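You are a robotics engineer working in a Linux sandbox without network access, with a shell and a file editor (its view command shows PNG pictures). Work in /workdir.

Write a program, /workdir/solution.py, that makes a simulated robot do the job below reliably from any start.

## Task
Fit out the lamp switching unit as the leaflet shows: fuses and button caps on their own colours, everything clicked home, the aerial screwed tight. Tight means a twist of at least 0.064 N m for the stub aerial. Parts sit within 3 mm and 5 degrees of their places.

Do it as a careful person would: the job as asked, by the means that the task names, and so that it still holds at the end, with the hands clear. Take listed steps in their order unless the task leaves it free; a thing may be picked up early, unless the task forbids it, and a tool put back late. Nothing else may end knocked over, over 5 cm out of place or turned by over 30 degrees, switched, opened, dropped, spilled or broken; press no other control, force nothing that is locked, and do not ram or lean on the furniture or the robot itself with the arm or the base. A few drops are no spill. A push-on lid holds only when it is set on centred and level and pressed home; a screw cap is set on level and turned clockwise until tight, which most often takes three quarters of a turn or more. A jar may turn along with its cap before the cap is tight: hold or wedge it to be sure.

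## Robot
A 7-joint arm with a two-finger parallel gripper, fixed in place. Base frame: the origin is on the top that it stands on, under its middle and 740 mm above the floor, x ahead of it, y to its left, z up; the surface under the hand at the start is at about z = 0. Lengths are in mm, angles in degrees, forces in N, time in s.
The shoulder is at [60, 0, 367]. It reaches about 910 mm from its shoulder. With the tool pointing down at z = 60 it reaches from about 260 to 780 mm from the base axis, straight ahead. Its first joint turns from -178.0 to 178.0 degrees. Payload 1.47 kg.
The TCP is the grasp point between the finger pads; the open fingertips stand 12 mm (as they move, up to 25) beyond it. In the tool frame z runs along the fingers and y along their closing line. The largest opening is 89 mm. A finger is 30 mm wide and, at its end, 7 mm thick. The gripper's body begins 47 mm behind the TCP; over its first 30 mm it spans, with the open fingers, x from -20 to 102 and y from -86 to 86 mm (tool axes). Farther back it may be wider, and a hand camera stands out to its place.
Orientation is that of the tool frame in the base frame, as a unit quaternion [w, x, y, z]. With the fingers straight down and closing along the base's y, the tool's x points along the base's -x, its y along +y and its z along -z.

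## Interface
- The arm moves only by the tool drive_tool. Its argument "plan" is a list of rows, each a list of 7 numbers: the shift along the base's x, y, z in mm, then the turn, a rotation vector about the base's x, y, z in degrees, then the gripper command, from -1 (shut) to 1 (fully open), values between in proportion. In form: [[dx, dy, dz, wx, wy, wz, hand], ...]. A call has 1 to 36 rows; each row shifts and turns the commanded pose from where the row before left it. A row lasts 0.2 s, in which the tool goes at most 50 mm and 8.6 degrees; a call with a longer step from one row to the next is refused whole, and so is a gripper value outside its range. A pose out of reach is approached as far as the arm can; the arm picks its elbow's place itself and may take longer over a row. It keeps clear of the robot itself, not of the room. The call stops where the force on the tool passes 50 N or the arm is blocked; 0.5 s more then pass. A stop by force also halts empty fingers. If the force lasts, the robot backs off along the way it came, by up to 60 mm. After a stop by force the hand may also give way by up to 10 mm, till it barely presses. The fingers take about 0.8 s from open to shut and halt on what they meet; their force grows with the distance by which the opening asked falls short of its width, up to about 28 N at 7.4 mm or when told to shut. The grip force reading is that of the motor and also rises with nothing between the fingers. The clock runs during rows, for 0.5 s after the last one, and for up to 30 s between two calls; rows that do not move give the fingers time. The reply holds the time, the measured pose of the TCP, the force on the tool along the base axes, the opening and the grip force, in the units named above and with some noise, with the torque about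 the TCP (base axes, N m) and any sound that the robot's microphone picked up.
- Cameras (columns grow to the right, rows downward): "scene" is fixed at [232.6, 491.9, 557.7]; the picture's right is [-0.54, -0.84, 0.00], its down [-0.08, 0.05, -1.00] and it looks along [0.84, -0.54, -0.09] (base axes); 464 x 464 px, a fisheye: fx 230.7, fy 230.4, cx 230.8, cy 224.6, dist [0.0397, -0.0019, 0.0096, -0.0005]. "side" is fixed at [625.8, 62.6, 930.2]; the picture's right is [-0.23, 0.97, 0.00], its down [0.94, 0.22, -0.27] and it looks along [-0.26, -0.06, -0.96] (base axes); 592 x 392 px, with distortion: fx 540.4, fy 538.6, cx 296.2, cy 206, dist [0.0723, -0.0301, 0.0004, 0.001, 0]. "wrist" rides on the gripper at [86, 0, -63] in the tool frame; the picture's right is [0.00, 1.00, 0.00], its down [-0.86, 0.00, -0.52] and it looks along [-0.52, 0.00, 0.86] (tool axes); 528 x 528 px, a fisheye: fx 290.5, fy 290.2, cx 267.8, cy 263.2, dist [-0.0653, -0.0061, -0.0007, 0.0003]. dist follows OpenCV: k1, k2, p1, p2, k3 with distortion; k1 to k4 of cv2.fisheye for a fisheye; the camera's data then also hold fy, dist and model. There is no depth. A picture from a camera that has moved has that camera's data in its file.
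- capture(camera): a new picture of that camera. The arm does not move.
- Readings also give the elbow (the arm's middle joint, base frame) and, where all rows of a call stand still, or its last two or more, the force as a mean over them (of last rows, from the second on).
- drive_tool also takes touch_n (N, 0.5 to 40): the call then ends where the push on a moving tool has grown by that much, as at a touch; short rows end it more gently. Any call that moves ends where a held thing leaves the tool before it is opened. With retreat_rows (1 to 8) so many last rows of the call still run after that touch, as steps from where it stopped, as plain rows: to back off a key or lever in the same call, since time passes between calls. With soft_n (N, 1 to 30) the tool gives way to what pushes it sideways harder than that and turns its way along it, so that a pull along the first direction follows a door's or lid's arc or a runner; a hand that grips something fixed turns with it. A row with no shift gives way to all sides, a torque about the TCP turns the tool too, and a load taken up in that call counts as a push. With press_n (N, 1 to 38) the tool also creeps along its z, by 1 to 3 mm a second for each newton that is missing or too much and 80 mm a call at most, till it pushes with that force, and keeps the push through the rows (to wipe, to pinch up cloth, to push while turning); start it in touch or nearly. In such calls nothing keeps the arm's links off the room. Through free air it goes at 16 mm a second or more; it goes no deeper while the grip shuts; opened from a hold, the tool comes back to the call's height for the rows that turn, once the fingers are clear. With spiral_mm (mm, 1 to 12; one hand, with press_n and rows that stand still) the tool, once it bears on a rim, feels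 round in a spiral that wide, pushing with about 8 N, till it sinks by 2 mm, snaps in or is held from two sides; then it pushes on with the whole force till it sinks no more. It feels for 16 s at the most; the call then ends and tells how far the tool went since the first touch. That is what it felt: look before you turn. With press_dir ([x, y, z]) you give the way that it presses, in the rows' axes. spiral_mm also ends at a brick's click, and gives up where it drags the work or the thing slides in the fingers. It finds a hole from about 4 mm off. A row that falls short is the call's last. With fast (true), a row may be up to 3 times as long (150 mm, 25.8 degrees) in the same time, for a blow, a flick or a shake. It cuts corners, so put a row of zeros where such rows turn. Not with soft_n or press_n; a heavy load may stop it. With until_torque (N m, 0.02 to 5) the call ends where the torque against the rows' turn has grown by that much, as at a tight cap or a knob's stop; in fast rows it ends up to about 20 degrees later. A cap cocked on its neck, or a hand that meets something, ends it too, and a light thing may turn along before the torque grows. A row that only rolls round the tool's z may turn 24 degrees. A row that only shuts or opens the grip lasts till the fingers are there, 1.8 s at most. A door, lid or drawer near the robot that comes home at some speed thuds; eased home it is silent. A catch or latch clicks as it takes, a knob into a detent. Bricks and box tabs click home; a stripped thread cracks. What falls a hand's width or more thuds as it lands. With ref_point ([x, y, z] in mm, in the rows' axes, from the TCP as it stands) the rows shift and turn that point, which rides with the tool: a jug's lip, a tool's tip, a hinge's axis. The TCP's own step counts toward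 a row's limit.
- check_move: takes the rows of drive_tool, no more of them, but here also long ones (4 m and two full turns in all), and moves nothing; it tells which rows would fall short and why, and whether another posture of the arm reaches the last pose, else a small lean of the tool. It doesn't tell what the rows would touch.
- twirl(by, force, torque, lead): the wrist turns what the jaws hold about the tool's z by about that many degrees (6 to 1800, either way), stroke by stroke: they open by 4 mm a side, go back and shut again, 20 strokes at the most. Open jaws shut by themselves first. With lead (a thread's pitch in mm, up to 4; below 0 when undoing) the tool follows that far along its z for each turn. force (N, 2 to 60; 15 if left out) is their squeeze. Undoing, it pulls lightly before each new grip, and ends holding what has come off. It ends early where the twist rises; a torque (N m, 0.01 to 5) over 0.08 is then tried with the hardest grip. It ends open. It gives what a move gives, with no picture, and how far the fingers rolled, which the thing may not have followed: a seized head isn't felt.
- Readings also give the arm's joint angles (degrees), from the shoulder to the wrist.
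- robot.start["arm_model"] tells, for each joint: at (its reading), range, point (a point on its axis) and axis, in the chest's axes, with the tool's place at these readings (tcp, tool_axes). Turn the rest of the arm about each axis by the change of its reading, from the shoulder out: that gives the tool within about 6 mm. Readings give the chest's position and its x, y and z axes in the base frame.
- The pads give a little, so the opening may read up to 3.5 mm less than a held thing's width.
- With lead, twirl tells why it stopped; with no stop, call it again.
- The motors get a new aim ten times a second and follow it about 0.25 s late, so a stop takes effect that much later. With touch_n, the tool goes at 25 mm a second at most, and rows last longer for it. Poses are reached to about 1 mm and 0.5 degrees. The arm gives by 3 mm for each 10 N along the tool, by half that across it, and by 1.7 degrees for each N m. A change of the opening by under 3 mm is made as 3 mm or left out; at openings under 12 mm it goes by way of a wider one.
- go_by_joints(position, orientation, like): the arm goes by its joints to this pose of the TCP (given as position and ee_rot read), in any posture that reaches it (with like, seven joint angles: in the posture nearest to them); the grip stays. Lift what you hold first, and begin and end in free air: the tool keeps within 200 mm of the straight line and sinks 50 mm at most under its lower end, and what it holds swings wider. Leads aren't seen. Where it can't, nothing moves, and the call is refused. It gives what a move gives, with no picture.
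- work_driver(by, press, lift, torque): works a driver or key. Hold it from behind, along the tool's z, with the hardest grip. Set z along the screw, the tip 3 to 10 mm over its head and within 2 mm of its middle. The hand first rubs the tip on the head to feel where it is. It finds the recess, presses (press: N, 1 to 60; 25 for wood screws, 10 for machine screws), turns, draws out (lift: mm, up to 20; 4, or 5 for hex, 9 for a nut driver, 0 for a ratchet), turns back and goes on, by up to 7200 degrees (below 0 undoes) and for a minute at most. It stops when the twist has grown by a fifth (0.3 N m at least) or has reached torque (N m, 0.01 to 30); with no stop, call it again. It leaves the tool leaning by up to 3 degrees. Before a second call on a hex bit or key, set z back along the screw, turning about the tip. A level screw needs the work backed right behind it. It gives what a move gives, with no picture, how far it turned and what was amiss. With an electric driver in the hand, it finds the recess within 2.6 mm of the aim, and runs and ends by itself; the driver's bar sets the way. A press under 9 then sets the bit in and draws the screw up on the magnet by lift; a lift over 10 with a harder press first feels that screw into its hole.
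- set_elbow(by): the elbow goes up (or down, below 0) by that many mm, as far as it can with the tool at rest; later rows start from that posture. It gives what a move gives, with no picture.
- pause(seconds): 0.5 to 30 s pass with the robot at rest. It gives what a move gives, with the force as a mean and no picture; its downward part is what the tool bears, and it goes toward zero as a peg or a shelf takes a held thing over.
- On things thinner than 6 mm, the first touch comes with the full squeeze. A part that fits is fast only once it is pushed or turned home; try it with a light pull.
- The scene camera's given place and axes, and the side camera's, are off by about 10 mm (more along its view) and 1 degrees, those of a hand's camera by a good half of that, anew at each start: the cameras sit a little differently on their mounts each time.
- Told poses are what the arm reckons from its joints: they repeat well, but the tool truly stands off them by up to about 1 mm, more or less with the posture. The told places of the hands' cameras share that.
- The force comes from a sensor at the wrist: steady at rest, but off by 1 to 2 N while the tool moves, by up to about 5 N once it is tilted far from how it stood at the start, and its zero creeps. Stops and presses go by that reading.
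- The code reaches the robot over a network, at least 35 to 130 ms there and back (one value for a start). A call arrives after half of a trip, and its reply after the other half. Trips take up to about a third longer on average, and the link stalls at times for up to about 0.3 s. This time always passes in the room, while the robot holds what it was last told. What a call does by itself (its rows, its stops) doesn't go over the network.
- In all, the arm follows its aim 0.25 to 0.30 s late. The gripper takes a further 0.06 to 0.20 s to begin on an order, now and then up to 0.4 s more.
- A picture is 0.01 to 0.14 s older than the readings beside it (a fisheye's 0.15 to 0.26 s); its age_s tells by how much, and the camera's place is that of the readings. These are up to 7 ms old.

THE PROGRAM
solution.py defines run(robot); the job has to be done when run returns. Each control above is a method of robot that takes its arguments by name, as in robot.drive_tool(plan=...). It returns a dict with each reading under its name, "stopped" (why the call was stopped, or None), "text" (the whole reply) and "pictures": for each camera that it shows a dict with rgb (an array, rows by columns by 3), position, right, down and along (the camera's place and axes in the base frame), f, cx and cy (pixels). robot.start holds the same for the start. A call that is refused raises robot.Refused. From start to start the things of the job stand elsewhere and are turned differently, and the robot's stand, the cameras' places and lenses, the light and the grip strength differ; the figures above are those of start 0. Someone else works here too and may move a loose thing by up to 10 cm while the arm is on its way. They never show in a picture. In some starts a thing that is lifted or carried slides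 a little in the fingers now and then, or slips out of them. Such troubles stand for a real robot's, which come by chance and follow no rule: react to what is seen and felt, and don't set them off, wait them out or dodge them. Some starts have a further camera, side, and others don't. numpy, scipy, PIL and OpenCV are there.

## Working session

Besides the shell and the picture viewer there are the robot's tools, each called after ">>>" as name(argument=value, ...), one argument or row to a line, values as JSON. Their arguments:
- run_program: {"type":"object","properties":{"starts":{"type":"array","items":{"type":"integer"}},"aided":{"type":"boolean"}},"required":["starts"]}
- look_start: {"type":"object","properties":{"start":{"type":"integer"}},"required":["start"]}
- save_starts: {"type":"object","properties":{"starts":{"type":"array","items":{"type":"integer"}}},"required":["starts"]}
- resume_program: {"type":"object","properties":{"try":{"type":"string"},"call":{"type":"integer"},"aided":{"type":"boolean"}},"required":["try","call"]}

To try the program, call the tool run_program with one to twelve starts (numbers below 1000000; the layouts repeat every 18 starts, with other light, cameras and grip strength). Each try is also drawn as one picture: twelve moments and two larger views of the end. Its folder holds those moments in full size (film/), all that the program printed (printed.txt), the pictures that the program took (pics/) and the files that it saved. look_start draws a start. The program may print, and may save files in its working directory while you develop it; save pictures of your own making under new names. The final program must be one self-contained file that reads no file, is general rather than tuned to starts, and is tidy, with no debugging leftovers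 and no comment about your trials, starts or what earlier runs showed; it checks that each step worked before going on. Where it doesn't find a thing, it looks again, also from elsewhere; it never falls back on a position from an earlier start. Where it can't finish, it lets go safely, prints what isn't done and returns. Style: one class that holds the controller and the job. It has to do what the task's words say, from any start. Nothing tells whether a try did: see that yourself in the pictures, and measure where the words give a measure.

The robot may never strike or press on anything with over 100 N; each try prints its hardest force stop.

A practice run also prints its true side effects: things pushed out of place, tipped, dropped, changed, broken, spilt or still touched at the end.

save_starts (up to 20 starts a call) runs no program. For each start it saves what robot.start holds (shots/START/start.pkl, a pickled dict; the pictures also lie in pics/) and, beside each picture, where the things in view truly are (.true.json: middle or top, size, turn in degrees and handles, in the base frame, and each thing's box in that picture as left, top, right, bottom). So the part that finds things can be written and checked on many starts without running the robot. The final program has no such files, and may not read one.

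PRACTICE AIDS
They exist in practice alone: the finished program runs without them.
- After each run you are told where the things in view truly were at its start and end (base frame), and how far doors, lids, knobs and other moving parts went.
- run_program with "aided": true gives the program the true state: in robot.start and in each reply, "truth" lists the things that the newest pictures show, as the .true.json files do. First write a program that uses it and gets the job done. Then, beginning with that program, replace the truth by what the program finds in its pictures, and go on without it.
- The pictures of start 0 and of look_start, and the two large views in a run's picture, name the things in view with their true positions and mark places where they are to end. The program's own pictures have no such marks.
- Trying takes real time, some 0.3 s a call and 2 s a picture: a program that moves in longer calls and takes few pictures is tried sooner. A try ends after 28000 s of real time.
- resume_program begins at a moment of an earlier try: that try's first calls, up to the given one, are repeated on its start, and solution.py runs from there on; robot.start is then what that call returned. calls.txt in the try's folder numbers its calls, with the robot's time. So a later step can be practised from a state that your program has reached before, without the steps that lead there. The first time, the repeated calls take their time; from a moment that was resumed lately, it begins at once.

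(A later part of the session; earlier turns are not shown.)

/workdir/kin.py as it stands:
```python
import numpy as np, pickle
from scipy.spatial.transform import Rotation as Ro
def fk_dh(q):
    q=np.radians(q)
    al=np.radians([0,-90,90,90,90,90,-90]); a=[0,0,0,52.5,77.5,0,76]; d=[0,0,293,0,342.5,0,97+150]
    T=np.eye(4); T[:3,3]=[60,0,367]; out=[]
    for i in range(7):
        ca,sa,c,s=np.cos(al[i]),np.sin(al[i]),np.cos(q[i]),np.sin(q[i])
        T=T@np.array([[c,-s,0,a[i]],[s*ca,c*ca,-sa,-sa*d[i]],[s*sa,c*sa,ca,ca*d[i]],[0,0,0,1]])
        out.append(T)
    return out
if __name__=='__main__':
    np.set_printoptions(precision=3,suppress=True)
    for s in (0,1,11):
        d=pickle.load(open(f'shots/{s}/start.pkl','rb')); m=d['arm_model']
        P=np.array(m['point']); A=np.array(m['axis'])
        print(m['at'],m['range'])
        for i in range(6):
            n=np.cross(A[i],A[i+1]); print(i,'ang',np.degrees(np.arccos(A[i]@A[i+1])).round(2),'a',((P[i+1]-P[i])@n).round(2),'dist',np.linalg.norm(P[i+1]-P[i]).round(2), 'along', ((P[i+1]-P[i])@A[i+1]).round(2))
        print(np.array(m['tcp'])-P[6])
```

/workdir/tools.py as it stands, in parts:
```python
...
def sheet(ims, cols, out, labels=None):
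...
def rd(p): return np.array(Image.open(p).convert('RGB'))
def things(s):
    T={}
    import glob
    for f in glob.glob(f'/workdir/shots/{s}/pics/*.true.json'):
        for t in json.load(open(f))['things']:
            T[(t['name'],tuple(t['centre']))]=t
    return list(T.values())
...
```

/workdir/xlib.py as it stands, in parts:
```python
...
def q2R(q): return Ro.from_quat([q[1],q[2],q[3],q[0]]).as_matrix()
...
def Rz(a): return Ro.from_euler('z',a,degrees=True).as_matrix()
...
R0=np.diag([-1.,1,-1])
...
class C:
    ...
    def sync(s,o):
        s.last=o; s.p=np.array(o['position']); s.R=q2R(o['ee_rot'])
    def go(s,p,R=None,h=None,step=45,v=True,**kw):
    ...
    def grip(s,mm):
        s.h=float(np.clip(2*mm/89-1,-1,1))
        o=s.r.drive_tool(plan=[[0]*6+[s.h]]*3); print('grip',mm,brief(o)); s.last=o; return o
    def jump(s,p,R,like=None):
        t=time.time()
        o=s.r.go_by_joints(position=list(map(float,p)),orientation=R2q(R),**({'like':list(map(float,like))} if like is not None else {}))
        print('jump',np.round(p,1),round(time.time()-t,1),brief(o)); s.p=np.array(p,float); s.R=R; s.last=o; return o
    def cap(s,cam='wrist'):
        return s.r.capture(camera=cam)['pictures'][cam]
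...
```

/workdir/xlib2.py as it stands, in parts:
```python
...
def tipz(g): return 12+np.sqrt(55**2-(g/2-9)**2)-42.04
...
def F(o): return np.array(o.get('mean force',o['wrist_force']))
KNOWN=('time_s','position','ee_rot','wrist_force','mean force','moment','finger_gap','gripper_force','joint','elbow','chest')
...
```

>>> resume_program(
  try="017_start0",
  call=239,
  aided=true,
)

```text
start 0: the program ran to its end; ended at 416 s after 9 calls; force stops 0; side effects: none; picture: runs/018_start0/film.png
truly, at the start (base frame, mm): lamp switching unit middle [313.0, -137.0, 11.0], turned 47.0 degrees; relay middle [238.0, -36.0, 11.0], turned -134.0 degrees; relay middle [305.0, 128.0, 11.0], turned 77.0 degrees; relay middle [560.0, -147.0, 11.0], turned -13.0 degrees; purple fuse middle [510.0, -110.0, 3.0], turned -44.0 degrees; red fuse middle [564.0, -232.0, 3.0], turned 79.0 degrees; yellow fuse middle [504.0, -34.0, 3.0], turned 89.0 degrees; blue button cap middle [384.0, 74.0, 7.0], turned 19.0 degrees; white button cap middle [220.0, 73.0, 7.0], turned -3.0 degrees; orange button cap middle [248.0, 200.0, 7.0], turned -37.0 degrees; radio board middle [665.0, -149.0, 6.0], turned -42.0 degrees; stub aerial middle [502.0, -254.0, 6.0], turned -106.0 degrees; leaflet middle [649.0, 115.0, 133.0], turned -57.0 degrees
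truly, at the end (base frame, mm): lamp switching unit middle [314.0, -137.0, 11.0], turned 47.0 degrees; relay middle [238.0, -36.0, 11.0], turned -134.0 degrees; relay middle [305.0, 128.0, 11.0], turned 77.0 degrees; relay middle [234.0, -175.0, 26.0], turned -133.0 degrees; purple fuse middle [283.0, -208.0, 11.0], turned -22.0 degrees; red fuse middle [564.0, -232.0, 3.0], turned 79.0 degrees; yellow fuse middle [504.0, -34.0, 3.0], turned 89.0 degrees; blue button cap middle [384.0, 74.0, 7.0], turned 19.0 degrees; white button cap middle [220.0, 73.0, 7.0], turned -3.0 degrees; orange button cap middle [248.0, 200.0, 7.0], turned -37.0 degrees; radio board middle [392.0, -89.0, 14.0], turned 47.0 degrees; stub aerial middle [340.0, -42.0, 41.0], turned -39.0 degrees; leaflet middle [649.0, 115.0, 133.0], turned -57.0 degrees
[-69.0, -15.8, 69.6, 164.9, 37.0, 25.3, 8.0]
every row is in reach
jump [339.5 -41.3 124.5] 1.9 time_s: 316.2 | position: [339.1, -41.3, 124.3] | ee_rot: [0.0, 0.998, -0.06, 0.0] | wrist_force: [-0.4, -0.1, 0.2] | moment: [0.02, -0.07, 0.01] | finger_gap: 25.5 | gripper_force: 0.1 | joint angles: [-8.7, -7.6, 0.2, 167.0, 0.2, 20.6, -1.7]
go [339.5 -41.3  54.5] time_s: 317.7 | position: [339.0, -41.3, 54.9] | ee_rot: [-0.001, 0.998, -0.061, 0.001] | wrist_force: [-0.4, 0.1, 0.2] | mean force: [-0.02, -0.1, -0.28] | moment: [0.0, -0.06, 0.01] | finger_gap: 25.5 | gripper_force: 0.0 | joint angles: [-8.7, 12.8, 0.2, 165.1, 0.2, 2.0, -1.6] | joints allow a turn about the tool's z of: [230.0, -220.0]
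54.24609375 time_s: 359.3 | position: [340.3, -41.7, 53.5] | ee_rot: [0.001, 0.066, 0.998, 0.002] | wrist_force: [-0.3, 0.0, 0.5] | mean force: [-0.24, 0.15, 0.48] | moment: [0.01, -0.04, 0.0] | finger_gap: 19.6 | gripper_force: 0.0 | joint angles: [31.8, 17.4, -26.2, 159.7, 60.1, 8.9, 134.4] | fingers rolled: 720.0 | strokes: 5
74.61682605743408 time_s: 415.8 | position: [340.6, -41.3, 50.5] | ee_rot: [0.001, -0.497, 0.868, -0.002] | wrist_force: [-0.3, -0.2, 0.1] | mean force: [-0.37, 0.0, 0.22] | moment: [0.05, -0.04, -0.01] | finger_gap: 19.6 | gripper_force: 0.1 | joint angles: [18.3, 16.3, -14.1, 160.9, 50.7, 4.9, 74.5] | fingers rolled: 670.0 | strokes: 6 | stopped: the twist at the wrist rose to the torque asked for
```

```bash
cd /workdir
tail -1 runs/018_start0/calls.txt
cat > x1.py <<'EOF'
def extra(o): return [l for l in o['text'].split('\n') if not l.startswith(KNOWN+('joints allow',))]
def run(robot):
    c=C(robot); c.h=2*20/89-1
    o=robot.drive_tool(plan=[[0]*6+[c.h]]*2); c.sync(o); print(o['moment'],list(o))
    c.grip(0)
    for i in range(26):
        o=robot.drive_tool(plan=[[0,0,0,0,0,-3 if i<16 else -8,-1]]+[[0]*6+[-1]]*2)
        R=q2R(o['ee_rot']); print(round(np.degrees(np.arctan2(R[1,0],R[0,0])),1),o['moment'],F(o),o['finger_gap'],extra(o))
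    c.sync(o); c.grip(20); c.go(c.p+[0,0,60]); c.cap()
EOF
cat xlib.py xlib2.py x1.py > solution.py
```

```text
248 415.9 s capture
```

>>> resume_program(
  try="018_start0",
  call=248,
  aided=true,
)

```text
start 0: the program ran to its end; ended at 453 s after 31 calls; force stops 0; side effects: none; picture: runs/019_start0/film.png
truly, at the start (base frame, mm): lamp switching unit middle [313.0, -137.0, 11.0], turned 47.0 degrees; relay middle [238.0, -36.0, 11.0], turned -134.0 degrees; relay middle [305.0, 128.0, 11.0], turned 77.0 degrees; relay middle [560.0, -147.0, 11.0], turned -13.0 degrees; purple fuse middle [510.0, -110.0, 3.0], turned -44.0 degrees; red fuse middle [564.0, -232.0, 3.0], turned 79.0 degrees; yellow fuse middle [504.0, -34.0, 3.0], turned 89.0 degrees; blue button cap middle [384.0, 74.0, 7.0], turned 19.0 degrees; white button cap middle [220.0, 73.0, 7.0], turned -3.0 degrees; orange button cap middle [248.0, 200.0, 7.0], turned -37.0 degrees; radio board middle [665.0, -149.0, 6.0], turned -42.0 degrees; stub aerial middle [502.0, -254.0, 6.0], turned -106.0 degrees; leaflet middle [649.0, 115.0, 133.0], turned -57.0 degrees
truly, at the end (base frame, mm): lamp switching unit middle [313.0, -137.0, 11.0], turned 47.0 degrees; relay middle [238.0, -36.0, 11.0], turned -134.0 degrees; relay middle [305.0, 128.0, 11.0], turned 77.0 degrees; relay middle [234.0, -176.0, 26.0], turned -132.0 degrees; purple fuse middle [283.0, -208.0, 11.0], turned -22.0 degrees; red fuse middle [564.0, -232.0, 3.0], turned 79.0 degrees; yellow fuse middle [504.0, -34.0, 3.0], turned 89.0 degrees; blue button cap middle [384.0, 74.0, 7.0], turned 19.0 degrees; white button cap middle [220.0, 73.0, 7.0], turned -3.0 degrees; orange button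 cap middle [248.0, 200.0, 7.0], turned -37.0 degrees; radio board middle [391.0, -89.0, 14.0], turned 47.0 degrees; stub aerial middle [340.0, -42.0, 41.0], turned -41.0 degrees; leaflet middle [649.0, 115.0, 133.0], turned -57.0 degrees
force: 27.6 | joint angles: [18.2, 16.3, -14.1, 160.9, 50.8, 4.9, 74.5] | joints allow a turn about the tool's z of: [120.0, -340.0]
-123.1 [0.02, -0.1, 0.07] [-0.45 -0.03  0.57] 12.8 []
-126.3 [0.0, -0.1, 0.12] [-0.31  0.34  0.46] 12.8 []
-129.3 [0.08, -0.07, 0.06] [0.23 1.2  0.26] 12.8 []
-132.2 [0.03, -0.05, 0.04] [-0.22  0.1   0.25] 12.8 []
-135.0 [0.02, -0.1, 0.05] [-0.04  0.18  0.4 ] 12.8 []
-138.4 [0.04, -0.04, 0.04] [-0.12 -0.2   0.48] 12.8 []
-141.5 [0.03, -0.03, 0.06] [-0.28 -0.32  0.63] 12.8 []
-144.5 [0.04, -0.1, 0.04] [ 0.15 -0.32  0.5 ] 12.8 []
-147.1 [0.06, -0.06, 0.08] [0.74 2.07 0.31] 12.8 []
-150.3 [0.05, -0.03, 0.08] [-0.18  0.62  0.52] 12.8 []
-153.4 [-0.01, -0.05, 0.05] [-0.28  0.12  0.81] 12.8 []
-156.3 [0.05, -0.05, 0.08] [-0.36 -0.23  0.58] 12.8 []
-159.2 [-0.04, -0.04, 0.07] [ 0.31 -0.19  0.38] 12.8 []
-162.3 [0.03, 0.0, 0.08] [-0.23 -0.28  0.77] 12.8 []
-165.3 [0.04, -0.03, 0.09] [-0.14 -0.22  0.55] 12.8 []
-168.1 [0.01, -0.02, 0.09] [-0.04 -0.5   0.47] 12.8 []
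-176.3 [0.05, -0.02, 0.04] [-0.42  0.03  0.4 ] 12.8 []
175.8 [0.02, -0.07, 0.03] [-0.28 -0.23  0.24] 12.8 []
167.8 [-0.01, -0.11, 0.08] [-0.26 -0.75  0.43] 12.8 []
159.9 [0.01, -0.07, 0.04] [-0.29 -0.31  0.28] 12.8 []
151.8 [0.03, -0.05, 0.04] [-0.73 -0.07  0.86] 12.8 []
143.9 [0.02, -0.01, 0.09] [-0.57 -0.13  0.61] 12.8 []
135.7 [0.02, -0.06, 0.02] [-0.27  0.06  0.42] 12.8 []
127.7 [0.02, -0.06, 0.06] [-0.45  0.21  0.52] 12.8 []
119.7 [0.12, -0.04, 0.05] [-1.17  1.34  1.53] 12.8 []
117.3 [0.08, 0.1, 0.01] [-2.9  2.4  1.2] 12.8 ['out of reach, approached as far as the arm can: row 1 (row 1: joint 7 at its end (1 is at the shoulder); short by 0.0 mm and 6.0 degrees)']
grip 20 time_s: 451.5 | position: [340.4, -41.6, 50.7] | ee_rot: [0.0, 0.521, 0.854, -0.002] | wrist_force: [-0.4, 0.0, 0.3] | mean force: [-0.92, 0.47, 0.53] | moment: [0.0, -0.06, -0.01] | finger_gap: 19.6 | gripper_force: 0.0 | joint angles: [75.1, 42.6, -64.0, 155.9, 87.0, 37.5, 175.2] | joints allow a turn about the tool's z of: [0.0, -360.0]
go [339.4 -40.3 110.6] time_s: 452.5 | position: [340.2, -41.6, 54.3] | ee_rot: [0.0, 0.521, 0.854, -0.002] | wrist_force: [-0.4, 0.0, 0.1] | moment: [0.0, -0.06, -0.01] | finger_gap: 19.6 | gripper_force: 0.1 | joint angles: [81.9, 52.5, -69.5, 156.2, 90.4, 47.9, 175.4] | out of reach, approached as far as the arm can: row 1 (row 1: joint 7 at its end (1 is at the shoulder); short by 26.0 mm and 0.0 degrees) | joints allow a turn about the tool's z of: [0.0, -350.0]
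```

```bash
cd /workdir; cat > x1.py <<'EOF'
def extra(o): return [l for l in o['text'].split('\n') if not l.startswith(KNOWN+('joints allow',))]
def mz(robot,h,n=6):
    m=[robot.drive_tool(plan=[[0]*6+[h]])['moment'][2] for i in range(n)]; return np.round(np.mean(m),3),m
def run(robot):
    c=C(robot); c.h=2*22/89-1
    o=robot.drive_tool(plan=[[0]*6+[c.h]]*2); c.sync(o)
    U=np.array([313.25,-136.65,0]); RU=Rz(47.54); pp=U+RU@[88,45,0]
    for tip in (26,16):
        c.go(pp+[0,0,80+24],v=False); c.jump(pp+[0,0,80+24],Rz(173+130)@R0,like=[-7,0,0,160,0,20,-130]); c.go(pp+[0,0,tip+24.3])
        print('zero',mz(robot,c.h)); c.grip(0); c.cap()
        for T in (.06,.08,.1,.12,.15):
            o=robot.drive_tool(plan=[[0,0,0,0,0,-4,-1]]*8,until_torque=T)
            R=q2R(o['ee_rot']); print(T,round(np.degrees(np.arctan2(R[1,0],R[0,0])),1),o['moment'],F(o),o['finger_gap'],extra(o),mz(robot,-1))
            o=robot.drive_tool(plan=[[0]*6+[2*22/89-1]]*2); c.grip(0)
        c.sync(o); c.grip(22)
    c.go(c.p+[0,0,60]); c.cap()
EOF
cat xlib.py xlib2.py x1.py > solution.py
```

```text
(no output)
```

>>> resume_program(
  try="018_start0",
  call=248,
  aided=true,
)

```text
start 0: the program ran to its end; ended at 537 s after 117 calls; force stops 0; side effects: none; picture: runs/020_start0/film.png
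truly, at the start (base frame, mm): lamp switching unit middle [313.0, -137.0, 11.0], turned 47.0 degrees; relay middle [238.0, -36.0, 11.0], turned -134.0 degrees; relay middle [305.0, 128.0, 11.0], turned 77.0 degrees; relay middle [560.0, -147.0, 11.0], turned -13.0 degrees; purple fuse middle [510.0, -110.0, 3.0], turned -44.0 degrees; red fuse middle [564.0, -232.0, 3.0], turned 79.0 degrees; yellow fuse middle [504.0, -34.0, 3.0], turned 89.0 degrees; blue button cap middle [384.0, 74.0, 7.0], turned 19.0 degrees; white button cap middle [220.0, 73.0, 7.0], turned -3.0 degrees; orange button cap middle [248.0, 200.0, 7.0], turned -37.0 degrees; radio board middle [665.0, -149.0, 6.0], turned -42.0 degrees; stub aerial middle [502.0, -254.0, 6.0], turned -106.0 degrees; leaflet middle [649.0, 115.0, 133.0], turned -57.0 degrees
truly, at the end (base frame, mm): lamp switching unit middle [313.0, -137.0, 11.0], turned 47.0 degrees; relay middle [238.0, -36.0, 11.0], turned -134.0 degrees; relay middle [305.0, 128.0, 11.0], turned 77.0 degrees; relay middle [234.0, -176.0, 26.0], turned -132.0 degrees; purple fuse middle [283.0, -208.0, 11.0], turned -22.0 degrees; red fuse middle [564.0, -232.0, 3.0], turned 79.0 degrees; yellow fuse middle [504.0, -34.0, 3.0], turned 89.0 degrees; blue button cap middle [384.0, 74.0, 7.0], turned 19.0 degrees; white button cap middle [220.0, 73.0, 7.0], turned -3.0 degrees; orange button cap middle [248.0, 200.0, 7.0], turned -37.0 degrees; radio board middle [392.0, -89.0, 14.0], turned 47.0 degrees; stub aerial middle [340.0, -42.0, 41.0], turned -41.0 degrees; leaflet middle [649.0, 115.0, 133.0], turned -57.0 degrees
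3.9, 8.9, -1.2, -132.9] | joints allow a turn about the tool's z of: [360.0, -100.0]
0.1 115.3 [0.01, -0.07, -0.07] [-0.4  0.3  0.4] 13.2 ['stopped in row 3: the torque grew by the amount asked; the commanded pose is now the measured one'] (np.float64(-0.027), [-0.08, -0.06, -0.08, -0.05, 0.04, 0.07])
grip 0 time_s: 516.4 | position: [339.9, -41.0, 40.4] | ee_rot: [0.001, 0.533, 0.846, 0.0] | wrist_force: [-0.5, 0.0, 0.2] | mean force: [-0.52, -0.06, 0.32] | moment: [-0.03, -0.07, -0.01] | finger_gap: 13.2 | gripper_force: 28.3 | joint angles: [-6.4, 17.3, 0.7, 164.0, 9.5, -1.5, -131.0] | joints allow a turn about the tool's z of: [360.0, -100.0]
0.12 114.0 [-0.01, -0.05, -0.02] [-0.4  0.5  0.5] 13.2 ['stopped in row 2: the torque grew by the amount asked; the commanded pose is now the measured one'] (np.float64(0.078), [0.08, 0.08, 0.08, 0.08, 0.08, 0.07])
grip 0 time_s: 525.2 | position: [339.9, -40.9, 40.4] | ee_rot: [0.002, 0.543, 0.84, 0.0] | wrist_force: [-0.3, 0.0, 0.1] | mean force: [-0.34, -0.01, 0.43] | moment: [-0.01, -0.07, 0.04] | finger_gap: 13.2 | gripper_force: 27.9 | joint angles: [-6.3, 17.4, 0.6, 164.0, 9.7, -1.5, -129.7] | joints allow a turn about the tool's z of: [350.0, -110.0]
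0.15 113.0 [0.0, -0.02, 0.01] [-0.1  0.3  0.5] 13.6 ['stopped in row 2: the torque grew by the amount asked; the commanded pose is now the measured one'] (np.float64(0.087), [0.08, 0.08, 0.08, 0.1, 0.1, 0.08])
grip 0 time_s: 534.1 | position: [339.7, -40.7, 39.9] | ee_rot: [0.001, 0.549, 0.836, -0.001] | wrist_force: [-0.3, -0.3, 0.3] | mean force: [-0.26, -0.21, 0.42] | moment: [0.01, -0.05, 0.12] | finger_gap: 13.2 | gripper_force: 27.9 | joint angles: [-6.1, 17.4, 0.5, 164.0, 9.6, -1.5, -128.6] | joints allow a turn about the tool's z of: [350.0, -110.0]
grip 22 time_s: 535.5 | position: [339.7, -40.8, 39.9] | ee_rot: [0.001, 0.553, 0.833, 0.0] | wrist_force: [-0.3, 0.0, 0.4] | mean force: [-0.32, -0.16, 0.33] | moment: [0.0, -0.04, 0.0] | finger_gap: 22.4 | gripper_force: 0.0 | joint angles: [-6.1, 17.4, 0.5, 163.9, 9.8, -1.5, -128.3] | joints allow a turn about the tool's z of: [350.0, -110.0]
go [339.7 -40.7 100.3] time_s: 536.9 | position: [340.3, -40.5, 99.6] | ee_rot: [0.001, 0.553, 0.833, -0.001] | wrist_force: [-0.2, 0.1, 0.1] | mean force: [-0.66, 0.06, 0.38] | moment: [-0.03, -0.03, 0.0] | finger_gap: 22.4 | gripper_force: 0.0 | joint angles: [2.5, -0.6, -10.9, 166.7, -0.8, 13.7, -120.4] | joints allow a turn about the tool's z of: [290.0, -50.0]
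```

```bash
cd /workdir; grep -v '^grip\|^jump\|^go' runs/020_start0/printed.txt | cut -c1-330
```

```text
zero (np.float64(-0.007), [-0.01, -0.01, -0.01, -0.01, 0.0, 0.0])
0.06 122.5 [0.02, -0.07, -0.08] [0.3 0.  0.3] 12.8 ['stopped in row 2: the torque grew by the amount asked; the commanded pose is now the measured one'] (np.float64(-0.017), [-0.03, -0.02, -0.02, -0.01, -0.01, -0.01])
0.08 121.8 [0.04, -0.06, -0.07] [-0.1 -0.8  0.7] 12.8 ['stopped in row 2: the torque grew by the amount asked; the commanded pose is now the measured one'] (np.float64(-0.028), [-0.05, -0.03, -0.03, -0.02, -0.02, -0.02])
0.1 121.6 [0.03, -0.05, -0.09] [-0.1 -0.4  0.4] 12.8 ['stopped in row 2: the torque grew by the amount asked; the commanded pose is now the measured one'] (np.float64(-0.008), [-0.02, -0.01, -0.01, -0.01, 0.0, 0.0])
0.12 119.9 [0.02, -0.05, -0.1] [-0.3 -0.4  0.4] 12.8 ['stopped in row 2: the torque grew by the amount asked; the commanded pose is now the measured one'] (np.float64(-0.038), [-0.05, -0.04, -0.05, -0.03, -0.03, -0.03])
0.15 100.2 [0.03, -0.08, -0.03] [-0.6  0.5  0.6] 12.8 ['stopped in row 6: the torque grew by the amount asked; the commanded pose is now the measured one'] (np.float64(-0.01), [-0.02, -0.02, -0.02, -0.01, -0.01, 0.02])
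zero (np.float64(-0.002), [-0.01, 0.0, 0.0, 0.0, 0.0, 0.0])
0.06 118.7 [0.03, -0.09, -0.06] [-0.5  0.5  0.4] 13.2 ['stopped in row 3: the torque grew by the amount asked; the commanded pose is now the measured one'] (np.float64(0.01), [-0.02, 0.02, 0.02, 0.02, 0.01, 0.01])
0.08 117.9 [-0.01, -0.08, -0.01] [-0.5 -0.1  0.3] 13.2 ['stopped in row 2: the torque grew by the amount asked; the commanded pose is now the measured one'] (np.float64(-0.007), [0.01, 0.0, -0.01, -0.02, -0.01, -0.01])
0.1 115.3 [0.01, -0.07, -0.07] [-0.4  0.3  0.4] 13.2 ['stopped in row 3: the torque grew by the amount asked; the commanded pose is now the measured one'] (np.float64(-0.027), [-0.08, -0.06, -0.08, -0.05, 0.04, 0.07])
0.12 114.0 [-0.01, -0.05, -0.02] [-0.4  0.5  0.5] 13.2 ['stopped in row 2: the torque grew by the amount asked; the commanded pose is now the measured one'] (np.float64(0.078), [0.08, 0.08, 0.08, 0.08, 0.08, 0.07])
0.15 113.0 [0.0, -0.02, 0.01] [-0.1  0.3  0.5] 13.6 ['stopped in row 2: the torque grew by the amount asked; the commanded pose is now the measured one'] (np.float64(0.087), [0.08, 0.08, 0.08, 0.1, 0.1, 0.08])
```

```bash
cd /workdir; cat > x1.py <<'EOF'
def extra(o): return [l for l in o['text'].split('\n') if not l.startswith(KNOWN+('joints allow',))]
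def run(robot):
    c=C(robot); c.h=2*26/89-1
    U=np.array([313.25,-136.65,0]); RU=Rz(47.54)
    o=robot.drive_tool(plan=[[0]*6+[c.h]]*2); c.sync(o)
    pp=U+RU@[88,45,17.6]; p=pp+[0,0,12+tipz(12)]
    R=Rz(173)@R0
    c.jump(p+[0,0,70],R,like=[-7,0,0,155,0,25,0]); c.go(p,v=False)
    for i in range(16):
        t=time.time()
        o=robot.twirl(by=100,force=40,torque=0.085,lead=0.8); q=robot.capture(camera='side')
        a=[(x['centre'],x.get('yaw'),x.get('tilt')) for x in q['truth'] if 'aerial' in x['name']]
        if i==0: print([x for x in q['truth'] if 'aerial' in x['name']])
        print(round(time.time()-t),o['position'],o['wrist_force'],extra(o),a)
EOF
cat xlib.py xlib2.py x1.py > solution.py; python -c "
from tools import *
print([t for t in things(0) if 'aerial' in t['name']])"
```

```text
[{'name': 'stub aerial', 'centre': [502.0, -254.0, 6.0], 'size': [14.0, 14.0, 54.0], 'yaw': -106.0, 'tilt': 94, 'foot_top_z': [-3.0, 15.0], 'box': [350, 358, 362, 366]}]
```

>>> resume_program(
  try="017_start0",
  call=239,
  aided=true,
)

```text
start 0: the program ran to its end; ended at 593 s after 35 calls; force stops 0; side effects: none; picture: runs/021_start0/film.png
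truly, at the start (base frame, mm): lamp switching unit middle [313.0, -137.0, 11.0], turned 47.0 degrees; relay middle [238.0, -36.0, 11.0], turned -134.0 degrees; relay middle [305.0, 128.0, 11.0], turned 77.0 degrees; relay middle [560.0, -147.0, 11.0], turned -13.0 degrees; purple fuse middle [510.0, -110.0, 3.0], turned -44.0 degrees; red fuse middle [564.0, -232.0, 3.0], turned 79.0 degrees; yellow fuse middle [504.0, -34.0, 3.0], turned 89.0 degrees; blue button cap middle [384.0, 74.0, 7.0], turned 19.0 degrees; white button cap middle [220.0, 73.0, 7.0], turned -3.0 degrees; orange button cap middle [248.0, 200.0, 7.0], turned -37.0 degrees; radio board middle [665.0, -149.0, 6.0], turned -42.0 degrees; stub aerial middle [502.0, -254.0, 6.0], turned -106.0 degrees; leaflet middle [649.0, 115.0, 133.0], turned -57.0 degrees
truly, at the end (base frame, mm): lamp switching unit middle [313.0, -137.0, 11.0], turned 47.0 degrees; relay middle [238.0, -36.0, 11.0], turned -134.0 degrees; relay middle [305.0, 128.0, 11.0], turned 77.0 degrees; relay middle [234.0, -175.0, 26.0], turned -132.0 degrees; purple fuse middle [283.0, -208.0, 11.0], turned -22.0 degrees; red fuse middle [564.0, -232.0, 3.0], turned 79.0 degrees; yellow fuse middle [504.0, -34.0, 3.0], turned 89.0 degrees; blue button cap middle [384.0, 74.0, 7.0], turned 19.0 degrees; white button cap middle [220.0, 73.0, 7.0], turned -3.0 degrees; orange button cap middle [248.0, 200.0, 7.0], turned -37.0 degrees; radio board middle [391.0, -89.0, 14.0], turned 48.0 degrees; stub aerial middle [340.0, -41.0, 41.0], turned -41.0 degrees; leaflet middle [649.0, 115.0, 133.0], turned -57.0 degrees
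jump [339.5 -41.3 124.5] 1.8 time_s: 316.1 | position: [339.4, -41.4, 124.4] | ee_rot: [0.0, 0.998, -0.06, 0.001] | wrist_force: [-0.2, -0.2, 0.2] | moment: [0.03, -0.04, 0.01] | finger_gap: 25.5 | gripper_force: 0.1 | joint angles: [-7.7, -7.7, -0.7, 167.0, -0.2, 20.5, -1.3]
[{'name': 'stub aerial', 'centre': [340.0, -42.0, 44.0], 'size': [14.0, 14.0, 54.0], 'yaw': -141.0, 'tilt': 0, 'foot_top_z': [17.0, 71.0]}]
11 [340.5, -40.4, 54.3] [-0.3, 0.0, 0.1] ['fingers rolled: 100.0', 'strokes: 2'] [([340.0, -42.0, 44.0], -141.0, 0)]
12 [341.2, -42.3, 54.1] [-0.4, -0.2, 0.2] ['fingers rolled: 100.0', 'strokes: 2'] [([340.0, -42.0, 44.0], 120.0, 0)]
25 [340.1, -41.7, 52.8] [-0.2, 0.1, 0.3] ['fingers rolled: 100.0', 'strokes: 2'] [([340.0, -42.0, 43.0], 19.0, 0)]
26 [339.9, -41.7, 52.6] [-0.4, -0.1, 0.3] ['fingers rolled: 100.0', 'strokes: 3'] [([340.0, -42.0, 43.0], -80.0, 0)]
17 [339.7, -41.6, 51.9] [-0.2, -0.1, 0.1] ['fingers rolled: 100.0', 'strokes: 2'] [([340.0, -42.0, 43.0], 179.0, 0)]
29 [339.6, -41.5, 52.8] [-0.4, 0.0, 0.2] ['fingers rolled: 100.0', 'strokes: 2'] [([340.0, -42.0, 43.0], 80.0, 0)]
27 [339.9, -41.5, 52.5] [-0.4, -0.1, 0.3] ['fingers rolled: 100.0', 'strokes: 3'] [([340.0, -42.0, 43.0], -20.0, 0)]
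21 [340.1, -41.4, 52.7] [-0.4, -0.3, 0.3] ['fingers rolled: 100.0', 'strokes: 2'] [([340.0, -41.0, 42.0], -120.0, 0)]
28 [340.1, -41.7, 52.2] [-0.2, 0.0, 0.5] ['fingers rolled: 100.0', 'strokes: 2'] [([340.0, -41.0, 42.0], 140.0, 0)]
28 [339.6, -41.6, 52.3] [-0.3, 0.2, 0.2] ['fingers rolled: 100.0', 'strokes: 3'] [([340.0, -41.0, 42.0], 41.0, 0)]
20 [340.5, -42.0, 51.9] [-0.3, 0.0, 0.5] ['fingers rolled: 100.0', 'strokes: 2'] [([340.0, -41.0, 42.0], -58.0, 0)]
29 [340.5, -41.9, 52.1] [-0.3, 0.1, 0.4] ['fingers rolled: 100.0', 'strokes: 2'] [([340.0, -41.0, 42.0], -158.0, 0)]
29 [340.0, -42.0, 52.2] [-0.4, 0.1, 0.3] ['fingers rolled: 100.0', 'strokes: 3'] [([340.0, -41.0, 42.0], 102.0, 0)]
22 [340.1, -42.0, 52.3] [-0.5, -0.1, 0.2] ['fingers rolled: 100.0', 'strokes: 2'] [([340.0, -41.0, 41.0], 3.0, 0)]
27 [340.4, -41.8, 52.1] [-0.3, -0.1, 0.5] ['fingers rolled: 30.0', 'strokes: 2', 'stopped: the twist at the wrist rose to the torque asked for'] [([340.0, -41.0, 41.0], -41.0, 0)]
16 [340.6, -41.8, 51.9] [-0.4, -0.2, 0.3] ['fingers rolled: 1.0', 'strokes: 2', 'stopped: the twist at the wrist rose to the torque asked for'] [([340.0, -41.0, 41.0], -41.0, 0)]
```

```bash
cd /workdir; grep -v '^grip\|^jump\|^go' runs/021_start0/printed.txt | cut -c1-250 | head -12
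```

```text
[{'name': 'stub aerial', 'centre': [340.0, -42.0, 44.0], 'size': [14.0, 14.0, 54.0], 'yaw': -141.0, 'tilt': 0, 'foot_top_z': [17.0, 71.0]}]
11 [340.5, -40.4, 54.3] [-0.3, 0.0, 0.1] ['fingers rolled: 100.0', 'strokes: 2'] [([340.0, -42.0, 44.0], -141.0, 0)]
12 [341.2, -42.3, 54.1] [-0.4, -0.2, 0.2] ['fingers rolled: 100.0', 'strokes: 2'] [([340.0, -42.0, 44.0], 120.0, 0)]
25 [340.1, -41.7, 52.8] [-0.2, 0.1, 0.3] ['fingers rolled: 100.0', 'strokes: 2'] [([340.0, -42.0, 43.0], 19.0, 0)]
26 [339.9, -41.7, 52.6] [-0.4, -0.1, 0.3] ['fingers rolled: 100.0', 'strokes: 3'] [([340.0, -42.0, 43.0], -80.0, 0)]
17 [339.7, -41.6, 51.9] [-0.2, -0.1, 0.1] ['fingers rolled: 100.0', 'strokes: 2'] [([340.0, -42.0, 43.0], 179.0, 0)]
29 [339.6, -41.5, 52.8] [-0.4, 0.0, 0.2] ['fingers rolled: 100.0', 'strokes: 2'] [([340.0, -42.0, 43.0], 80.0, 0)]
27 [339.9, -41.5, 52.5] [-0.4, -0.1, 0.3] ['fingers rolled: 100.0', 'strokes: 3'] [([340.0, -42.0, 43.0], -20.0, 0)]
21 [340.1, -41.4, 52.7] [-0.4, -0.3, 0.3] ['fingers rolled: 100.0', 'strokes: 2'] [([340.0, -41.0, 42.0], -120.0, 0)]
28 [340.1, -41.7, 52.2] [-0.2, 0.0, 0.5] ['fingers rolled: 100.0', 'strokes: 2'] [([340.0, -41.0, 42.0], 140.0, 0)]
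28 [339.6, -41.6, 52.3] [-0.3, 0.2, 0.2] ['fingers rolled: 100.0', 'strokes: 3'] [([340.0, -41.0, 42.0], 41.0, 0)]
20 [340.5, -42.0, 51.9] [-0.3, 0.0, 0.5] ['fingers rolled: 100.0', 'strokes: 2'] [([340.0, -41.0, 42.0], -58.0, 0)]
```

```bash
cd /workdir
cat > x1.py <<'EOF'
def extra(o): return [l for l in o['text'].split('\n') if not l.startswith(KNOWN+('joints allow',))]
def run(robot):
    c=C(robot); c.h=-1
    U=np.array([313.25,-136.65,0]); RU=Rz(47.54); pp=U+RU@[-82,-9,0]
    o=robot.drive_tool(plan=[[0]*6+[-1]]*2); c.sync(o); R=Rz(137.54)@R0
    def mv(u,v,z,say=True):
        o=c.go(pp+RU@[u,v,z],R,v=False)
        if say: print((u,v,z),RU.T@(o['position']-pp),RU.T@F(o),extra(o))
    mv(0,0,58); mv(0,0,51.5)
    for d in (.5,1,1.5,2,0,-.5,-1,-1.5,-2,0): mv(0,d,51.5)
    for d in (.5,1,1.5,2,0,-.5,-1,-1.5,-2,0): mv(d,0,51.5)
    for (u,v) in ((0,1.),(0,2.),(0,-2.),(1.5,0),(-2.5,0)):
        mv(0,0,59,False); mv(u,v,59,False); print('offset',u,v)
        for z in (55,54,53,52,51,50): mv(u,v,z)
    mv(0,0,60)
EOF
cat xlib.py xlib2.py x1.py > solution.py
```

```text
(no output)
```

>>> resume_program(
  try="012_start0",
  call=87,
  aided=true,
)

```text
start 0: the program ran to its end; ended at 191 s after 64 calls; force stops 0; side effects: sw fuse back is still touched; picture: runs/022_start0/film.png
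truly, at the start (base frame, mm): lamp switching unit middle [313.0, -137.0, 11.0], turned 47.0 degrees; relay middle [238.0, -36.0, 11.0], turned -134.0 degrees; relay middle [305.0, 128.0, 11.0], turned 77.0 degrees; relay middle [560.0, -147.0, 11.0], turned -13.0 degrees; purple fuse middle [510.0, -110.0, 3.0], turned -44.0 degrees; red fuse middle [564.0, -232.0, 3.0], turned 79.0 degrees; yellow fuse middle [504.0, -34.0, 3.0], turned 89.0 degrees; blue button cap middle [384.0, 74.0, 7.0], turned 19.0 degrees; white button cap middle [220.0, 73.0, 7.0], turned -3.0 degrees; orange button cap middle [248.0, 200.0, 7.0], turned -37.0 degrees; radio board middle [665.0, -149.0, 6.0], turned -42.0 degrees; stub aerial middle [502.0, -254.0, 6.0], turned -106.0 degrees; leaflet middle [649.0, 115.0, 133.0], turned -57.0 degrees
truly, at the end (base frame, mm): lamp switching unit middle [313.0, -137.0, 11.0], turned 47.0 degrees; relay middle [238.0, -36.0, 11.0], turned -134.0 degrees; relay middle [305.0, 128.0, 11.0], turned 77.0 degrees; relay middle [560.0, -147.0, 11.0], turned -13.0 degrees; purple fuse middle [265.0, -204.0, 33.0], turned -133.0 degrees; red fuse middle [564.0, -232.0, 3.0], turned 79.0 degrees; yellow fuse middle [504.0, -34.0, 3.0], turned 89.0 degrees; blue button cap middle [384.0, 74.0, 7.0], turned 19.0 degrees; white button cap middle [220.0, 73.0, 7.0], turned -3.0 degrees; orange button cap middle [248.0, 200.0, 7.0], turned -37.0 degrees; radio board middle [665.0, -149.0, 6.0], turned -42.0 degrees; stub aerial middle [502.0, -254.0, 6.0], turned -106.0 degrees
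2.3 ] [-1.89  4.06  3.58] []
(0, -2, 51.5) [-0.09 -0.17 52.3 ] [-1.91  4.18  3.56] []
(0, 0, 51.5) [-0.14  0.19 52.5 ] [-0.76  1.48  1.67] []
(0.5, 0, 51.5) [-0.14  0.19 52.5 ] [-0.78  1.19  1.65] []
(1, 0, 51.5) [-0.    0.18 52.3 ] [-2.44  1.42  4.21] []
(1.5, 0, 51.5) [-0.    0.18 52.3 ] [-2.39  1.43  4.18] []
(2, 0, 51.5) [ 0.14  0.17 52.9 ] [-4.16  1.08  1.69] []
(0, 0, 51.5) [-0.14  0.19 52.6 ] [-1.04  1.31  3.85] []
(-0.5, 0, 51.5) [-0.28  0.19 52.3 ] [0.82 1.31 4.41] []
(-1, 0, 51.5) [-0.28  0.19 52.3 ] [1.02 1.33 4.49] []
(-1.5, 0, 51.5) [-0.28  0.19 52.3 ] [1.01 1.34 4.48] []
(-2, 0, 51.5) [-0.42  0.2  52.3 ] [2.88 0.73 2.37] []
(0, 0, 51.5) [-0.28  0.19 52.5 ] [0.64 0.47 1.61] []
offset 0 1.0
(0, 1.0, 55) [-0.31  1.11 55.1 ] [-0.15  0.01  0.02] []
(0, 1.0, 54) [-0.26  0.62 54.4 ] [ 0.45 -0.42  1.09] []
(0, 1.0, 53) [-0.34  0.55 53.7 ] [ 0.42 -0.63  1.66] []
(0, 1.0, 52) [-0.34  0.55 53.2 ] [ 0.01 -0.11  2.75] []
(0, 1.0, 51) [ 0.09  0.67 52.  ] [-0.17  0.43  5.24] []
(0, 1.0, 50) [ 0.09  0.67 52.  ] [-0.19  0.46  5.36] []
offset 0 2.0
(0, 2.0, 55) [-0.18  2.59 55.3 ] [-0.13  0.18  0.13] []
(0, 2.0, 54) [-0.15  1.67 54.5 ] [-0.15 -0.07  0.55] []
(0, 2.0, 53) [-0.15  1.53 54.2 ] [ 0.21 -1.8   2.03] []
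(0, 2.0, 52) [-0.16  1.39 52.9 ] [-0.07 -1.23  3.35] []
(0, 2.0, 51) [-0.15  1.53 52.8 ] [ 0.39 -2.11  3.32] []
(0, 2.0, 50) [-0.15  1.67 52.2 ] [ 0.33 -1.91  4.93] []
offset 0 -2.0
(0, -2.0, 55) [ 0.2  -1.67 55.5 ] [-0.17  0.09 -0.06] []
(0, -2.0, 54) [ 0.19 -1.81 54.3 ] [-0.43  0.51  0.36] []
(0, -2.0, 53) [ 0.37 -0.97 53.8 ] [-0.36  1.83  3.27] []
(0, -2.0, 52) [-0.05 -0.95 51.9 ] [-0.43  2.52  0.64] []
(0, -2.0, 51) [ 0.29 -1.32 50.7 ] [-0.1   2.62  0.74] []
(0, -2.0, 50) [ 0.   -1.31 49.7 ] [0.03 3.06 1.1 ] []
offset 1.5 0
(1.5, 0, 55) [ 1.14  0.27 54.8 ] [-0.11  0.1   0.11] []
(1.5, 0, 54) [ 1.21  0.34 53.9 ] [-0.09  0.11  0.11] []
(1.5, 0, 53) [ 0.63  0.08 53.7 ] [-1.02  0.39  0.98] []
(1.5, 0, 52) [ 0.48 -0.19 52.6 ] [-2.68  0.43  2.05] []
(1.5, 0, 51) [ 0.62 -0.2  52.1 ] [-3.07  1.07  4.25] []
(1.5, 0, 50) [ 0.62 -0.2  51.2 ] [-3.17  1.37  5.33] []
offset -2.5 0
(-2.5, 0, 55) [-2.68  0.44 55.1 ] [-0.27  0.08 -0.04] []
(-2.5, 0, 54) [-2.69  0.3  54.2 ] [-0.15  0.09  0.03] []
(-2.5, 0, 53) [-2.4   0.29 53.2 ] [-0.13  0.11  0.05] []
(-2.5, 0, 52) [-2.11  0.42 51.9 ] [1.01 0.2  0.44] []
(-2.5, 0, 51) [-2.11  0.42 51.9 ] [1.57 0.24 0.34] []
(-2.5, 0, 50) [-2.26  0.28 50.1 ] [0.63 0.23 0.39] []
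(0, 0, 60) [ 0.26 -0.26 59.9 ] [-0.23  0.14  0.2 ] []
```

```bash
cd /workdir; head -22 runs/022_start0/printed.txt | cut -c1-150
```

```text
(0, 0, 58) [-0.28  0.19 58.3 ] [-0.2   0.12 -0.04] []
(0, 0, 51.5) [-0.21  0.26 52.7 ] [0.21 0.41 3.65] []
(0, 0.5, 51.5) [-0.21  0.26 52.7 ] [0.24 0.44 3.78] []
(0, 1, 51.5) [-0.2  0.4 52.6] [ 0.58 -0.32  3.86] []
(0, 1.5, 51.5) [-0.2  0.4 52.6] [ 0.65 -0.61  3.88] []
(0, 2, 51.5) [-0.26  0.62 52.6 ] [ 1.22 -2.26  2.46] []
(0, 0, 51.5) [-0.21  0.26 52.4 ] [0.17 0.45 4.38] []
(0, -0.5, 51.5) [-0.14  0.19 52.4 ] [-0.78  1.96  2.51] []
(0, -1, 51.5) [-0.07  0.11 52.4 ] [-1.1   2.58  2.33] []
(0, -1.5, 51.5) [-0.09 -0.17 52.3 ] [-1.89  4.06  3.58] []
(0, -2, 51.5) [-0.09 -0.17 52.3 ] [-1.91  4.18  3.56] []
(0, 0, 51.5) [-0.14  0.19 52.5 ] [-0.76  1.48  1.67] []
(0.5, 0, 51.5) [-0.14  0.19 52.5 ] [-0.78  1.19  1.65] []
(1, 0, 51.5) [-0.    0.18 52.3 ] [-2.44  1.42  4.21] []
(1.5, 0, 51.5) [-0.    0.18 52.3 ] [-2.39  1.43  4.18] []
(2, 0, 51.5) [ 0.14  0.17 52.9 ] [-4.16  1.08  1.69] []
(0, 0, 51.5) [-0.14  0.19 52.6 ] [-1.04  1.31  3.85] []
(-0.5, 0, 51.5) [-0.28  0.19 52.3 ] [0.82 1.31 4.41] []
(-1, 0, 51.5) [-0.28  0.19 52.3 ] [1.02 1.33 4.49] []
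(-1.5, 0, 51.5) [-0.28  0.19 52.3 ] [1.01 1.34 4.48] []
(-2, 0, 51.5) [-0.42  0.2  52.3 ] [2.88 0.73 2.37] []
(0, 0, 51.5) [-0.28  0.19 52.5 ] [0.64 0.47 1.61] []
```

```bash
cd /workdir
python - <<'EOF'
from tools import *
import glob
a=rd('shots/0/pics/'+[f for f in __import__('os').listdir('shots/0/pics') if f.endswith('wrist.png')][0])
def g(x): return (255*(x/255.)**.55).astype(np.uint8)
b=rd('runs/012_start0/pics/165_wrist.png'); c=rd('runs/005_start0/pics/'+sorted(f for f in __import__('os').listdir('runs/005_start0/pics') if f.endswith('wrist.png'))[5])
z=lambda x:cv2.resize(g(x),None,fx=3,fy=3,interpolation=cv2.INTER_CUBIC)
sheet([z(c[290:500]),z(b[260:500])],1,'tmp/a.png')
EOF
```

```text
(no output)
```

View /workdir/tmp/a.png

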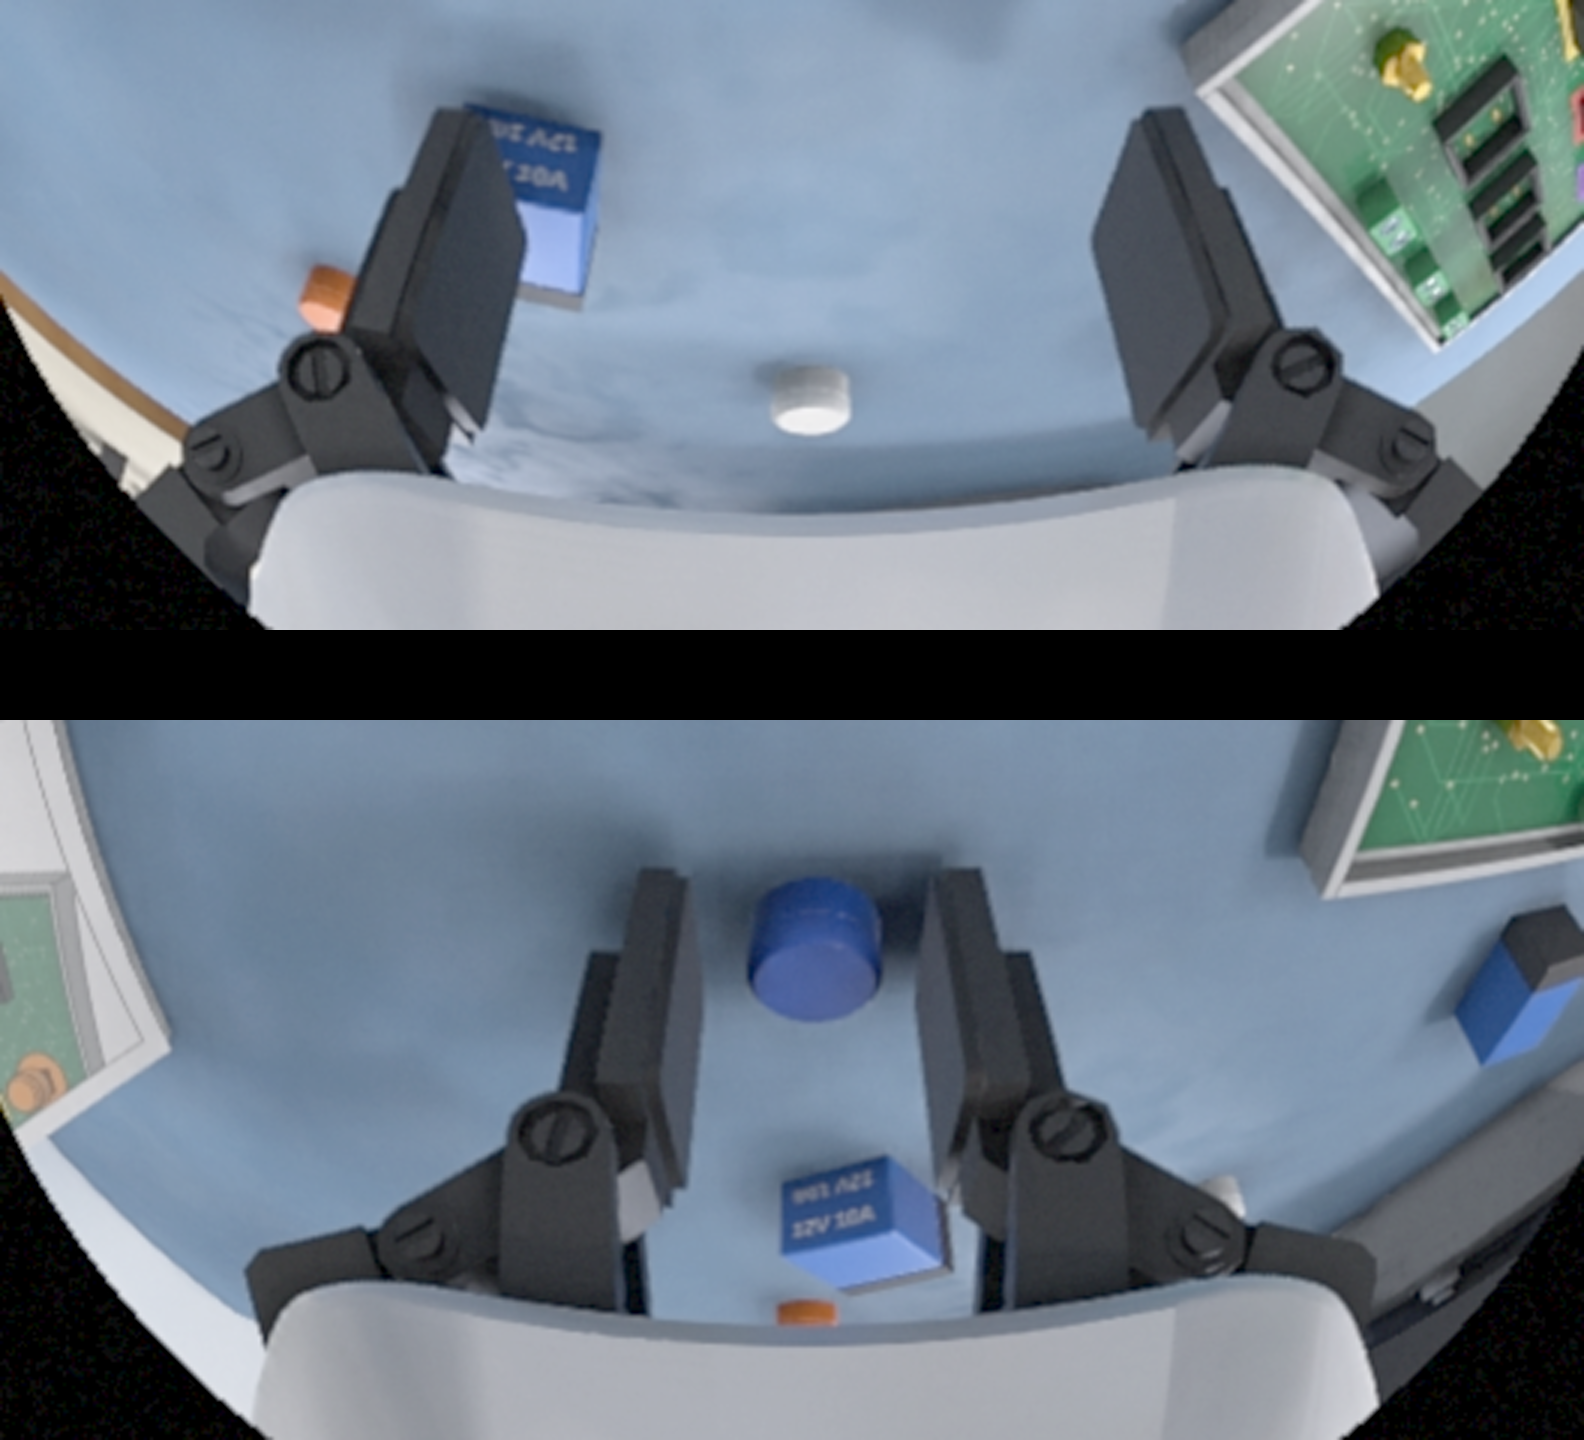

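```bash
cd /workdir; python - <<'EOF'
import pickle,numpy as np,re,glob
np.set_printoptions(precision=2,suppress=True,linewidth=150)
d=pickle.load(open('shots/0/start.pkl','rb')); m=d['arm_model']
for k,v in m.items(): print(k,np.array(v).round(2).tolist() if k!='axis' else np.array(v).round(3).tolist())
print(d['position'],d['joint angles']); print({k:(v if k!='rgb' else 0) for k,v in d['pictures']['wrist'].items()})
import kin
from xlib import q2R
from scipy.spatial.transform import Rotation as Ro
E=[]
for f in glob.glob('runs/0[01]*_start0/printed.txt'):
    for l in open(f):
        a=re.search(r'position: (\[.*?\]).*ee_rot: (\[.*?\]).*joint angles: (\[.*?\])',l)
        if not a: continue
        p,r,q=[np.array(eval(x)) for x in a.groups()]
        R=np.eye(3);t=np.zeros(3)
        for i in range(7):
            Ri=Ro.from_rotvec(np.array(m['axis'][i])*np.radians(q[i]-m['at'][i])).as_matrix(); P=np.array(m['point'][i]); t=t+R@(P-Ri@P); R=R@Ri
        Rt=R@np.array(m['tool_axes']).T
        E.append([np.linalg.norm(R@m['tcp']+t+[0,0,367]-p),np.degrees(Ro.from_matrix(Rt@q2R(r).T).magnitude())])
print(len(E),np.percentile(E,[50,90,100],axis=0))
P=np.array(m['point']);A=np.array(m['axis'])
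print(np.linalg.norm(np.diff(P,axis=0),axis=1))
EOF
```

```text
at [-59.53, -14.3, 36.76, 130.68, 9.68, 61.22, 151.62]
range [[-175.0, 175.0], [-116.0, 118.0], [-175.0, 175.0], [-3.0, 181.0], [-175.0, 175.0], [-95.0, 178.0], [-175.0, 175.0]]
point [[60.0, 0.0, 0.0], [60.0, 0.0, 0.0], [23.3, 62.4, 284.0], [71.0, 43.2, 294.3], [373.8, -105.3, 196.3], [373.8, -105.3, 196.3], [440.7, -141.4, 99.3]]
axis [[0.0, 0.0, 1.0], [0.862, 0.507, 0.0], [-0.125, 0.213, 0.969], [0.396, 0.906, -0.148], [0.771, -0.416, -0.482], [0.474, 0.88, -0.0], [-0.0, -0.0, -1.0]]Traceback (most recent call last):
  File "<stdin>", line 4, in <module>
numpy._core._exceptions._UFuncOutputCastingError: Cannot cast ufunc 'multiply' output from dtype('float64') to dtype('bool') with casting rule 'same_kind'
```

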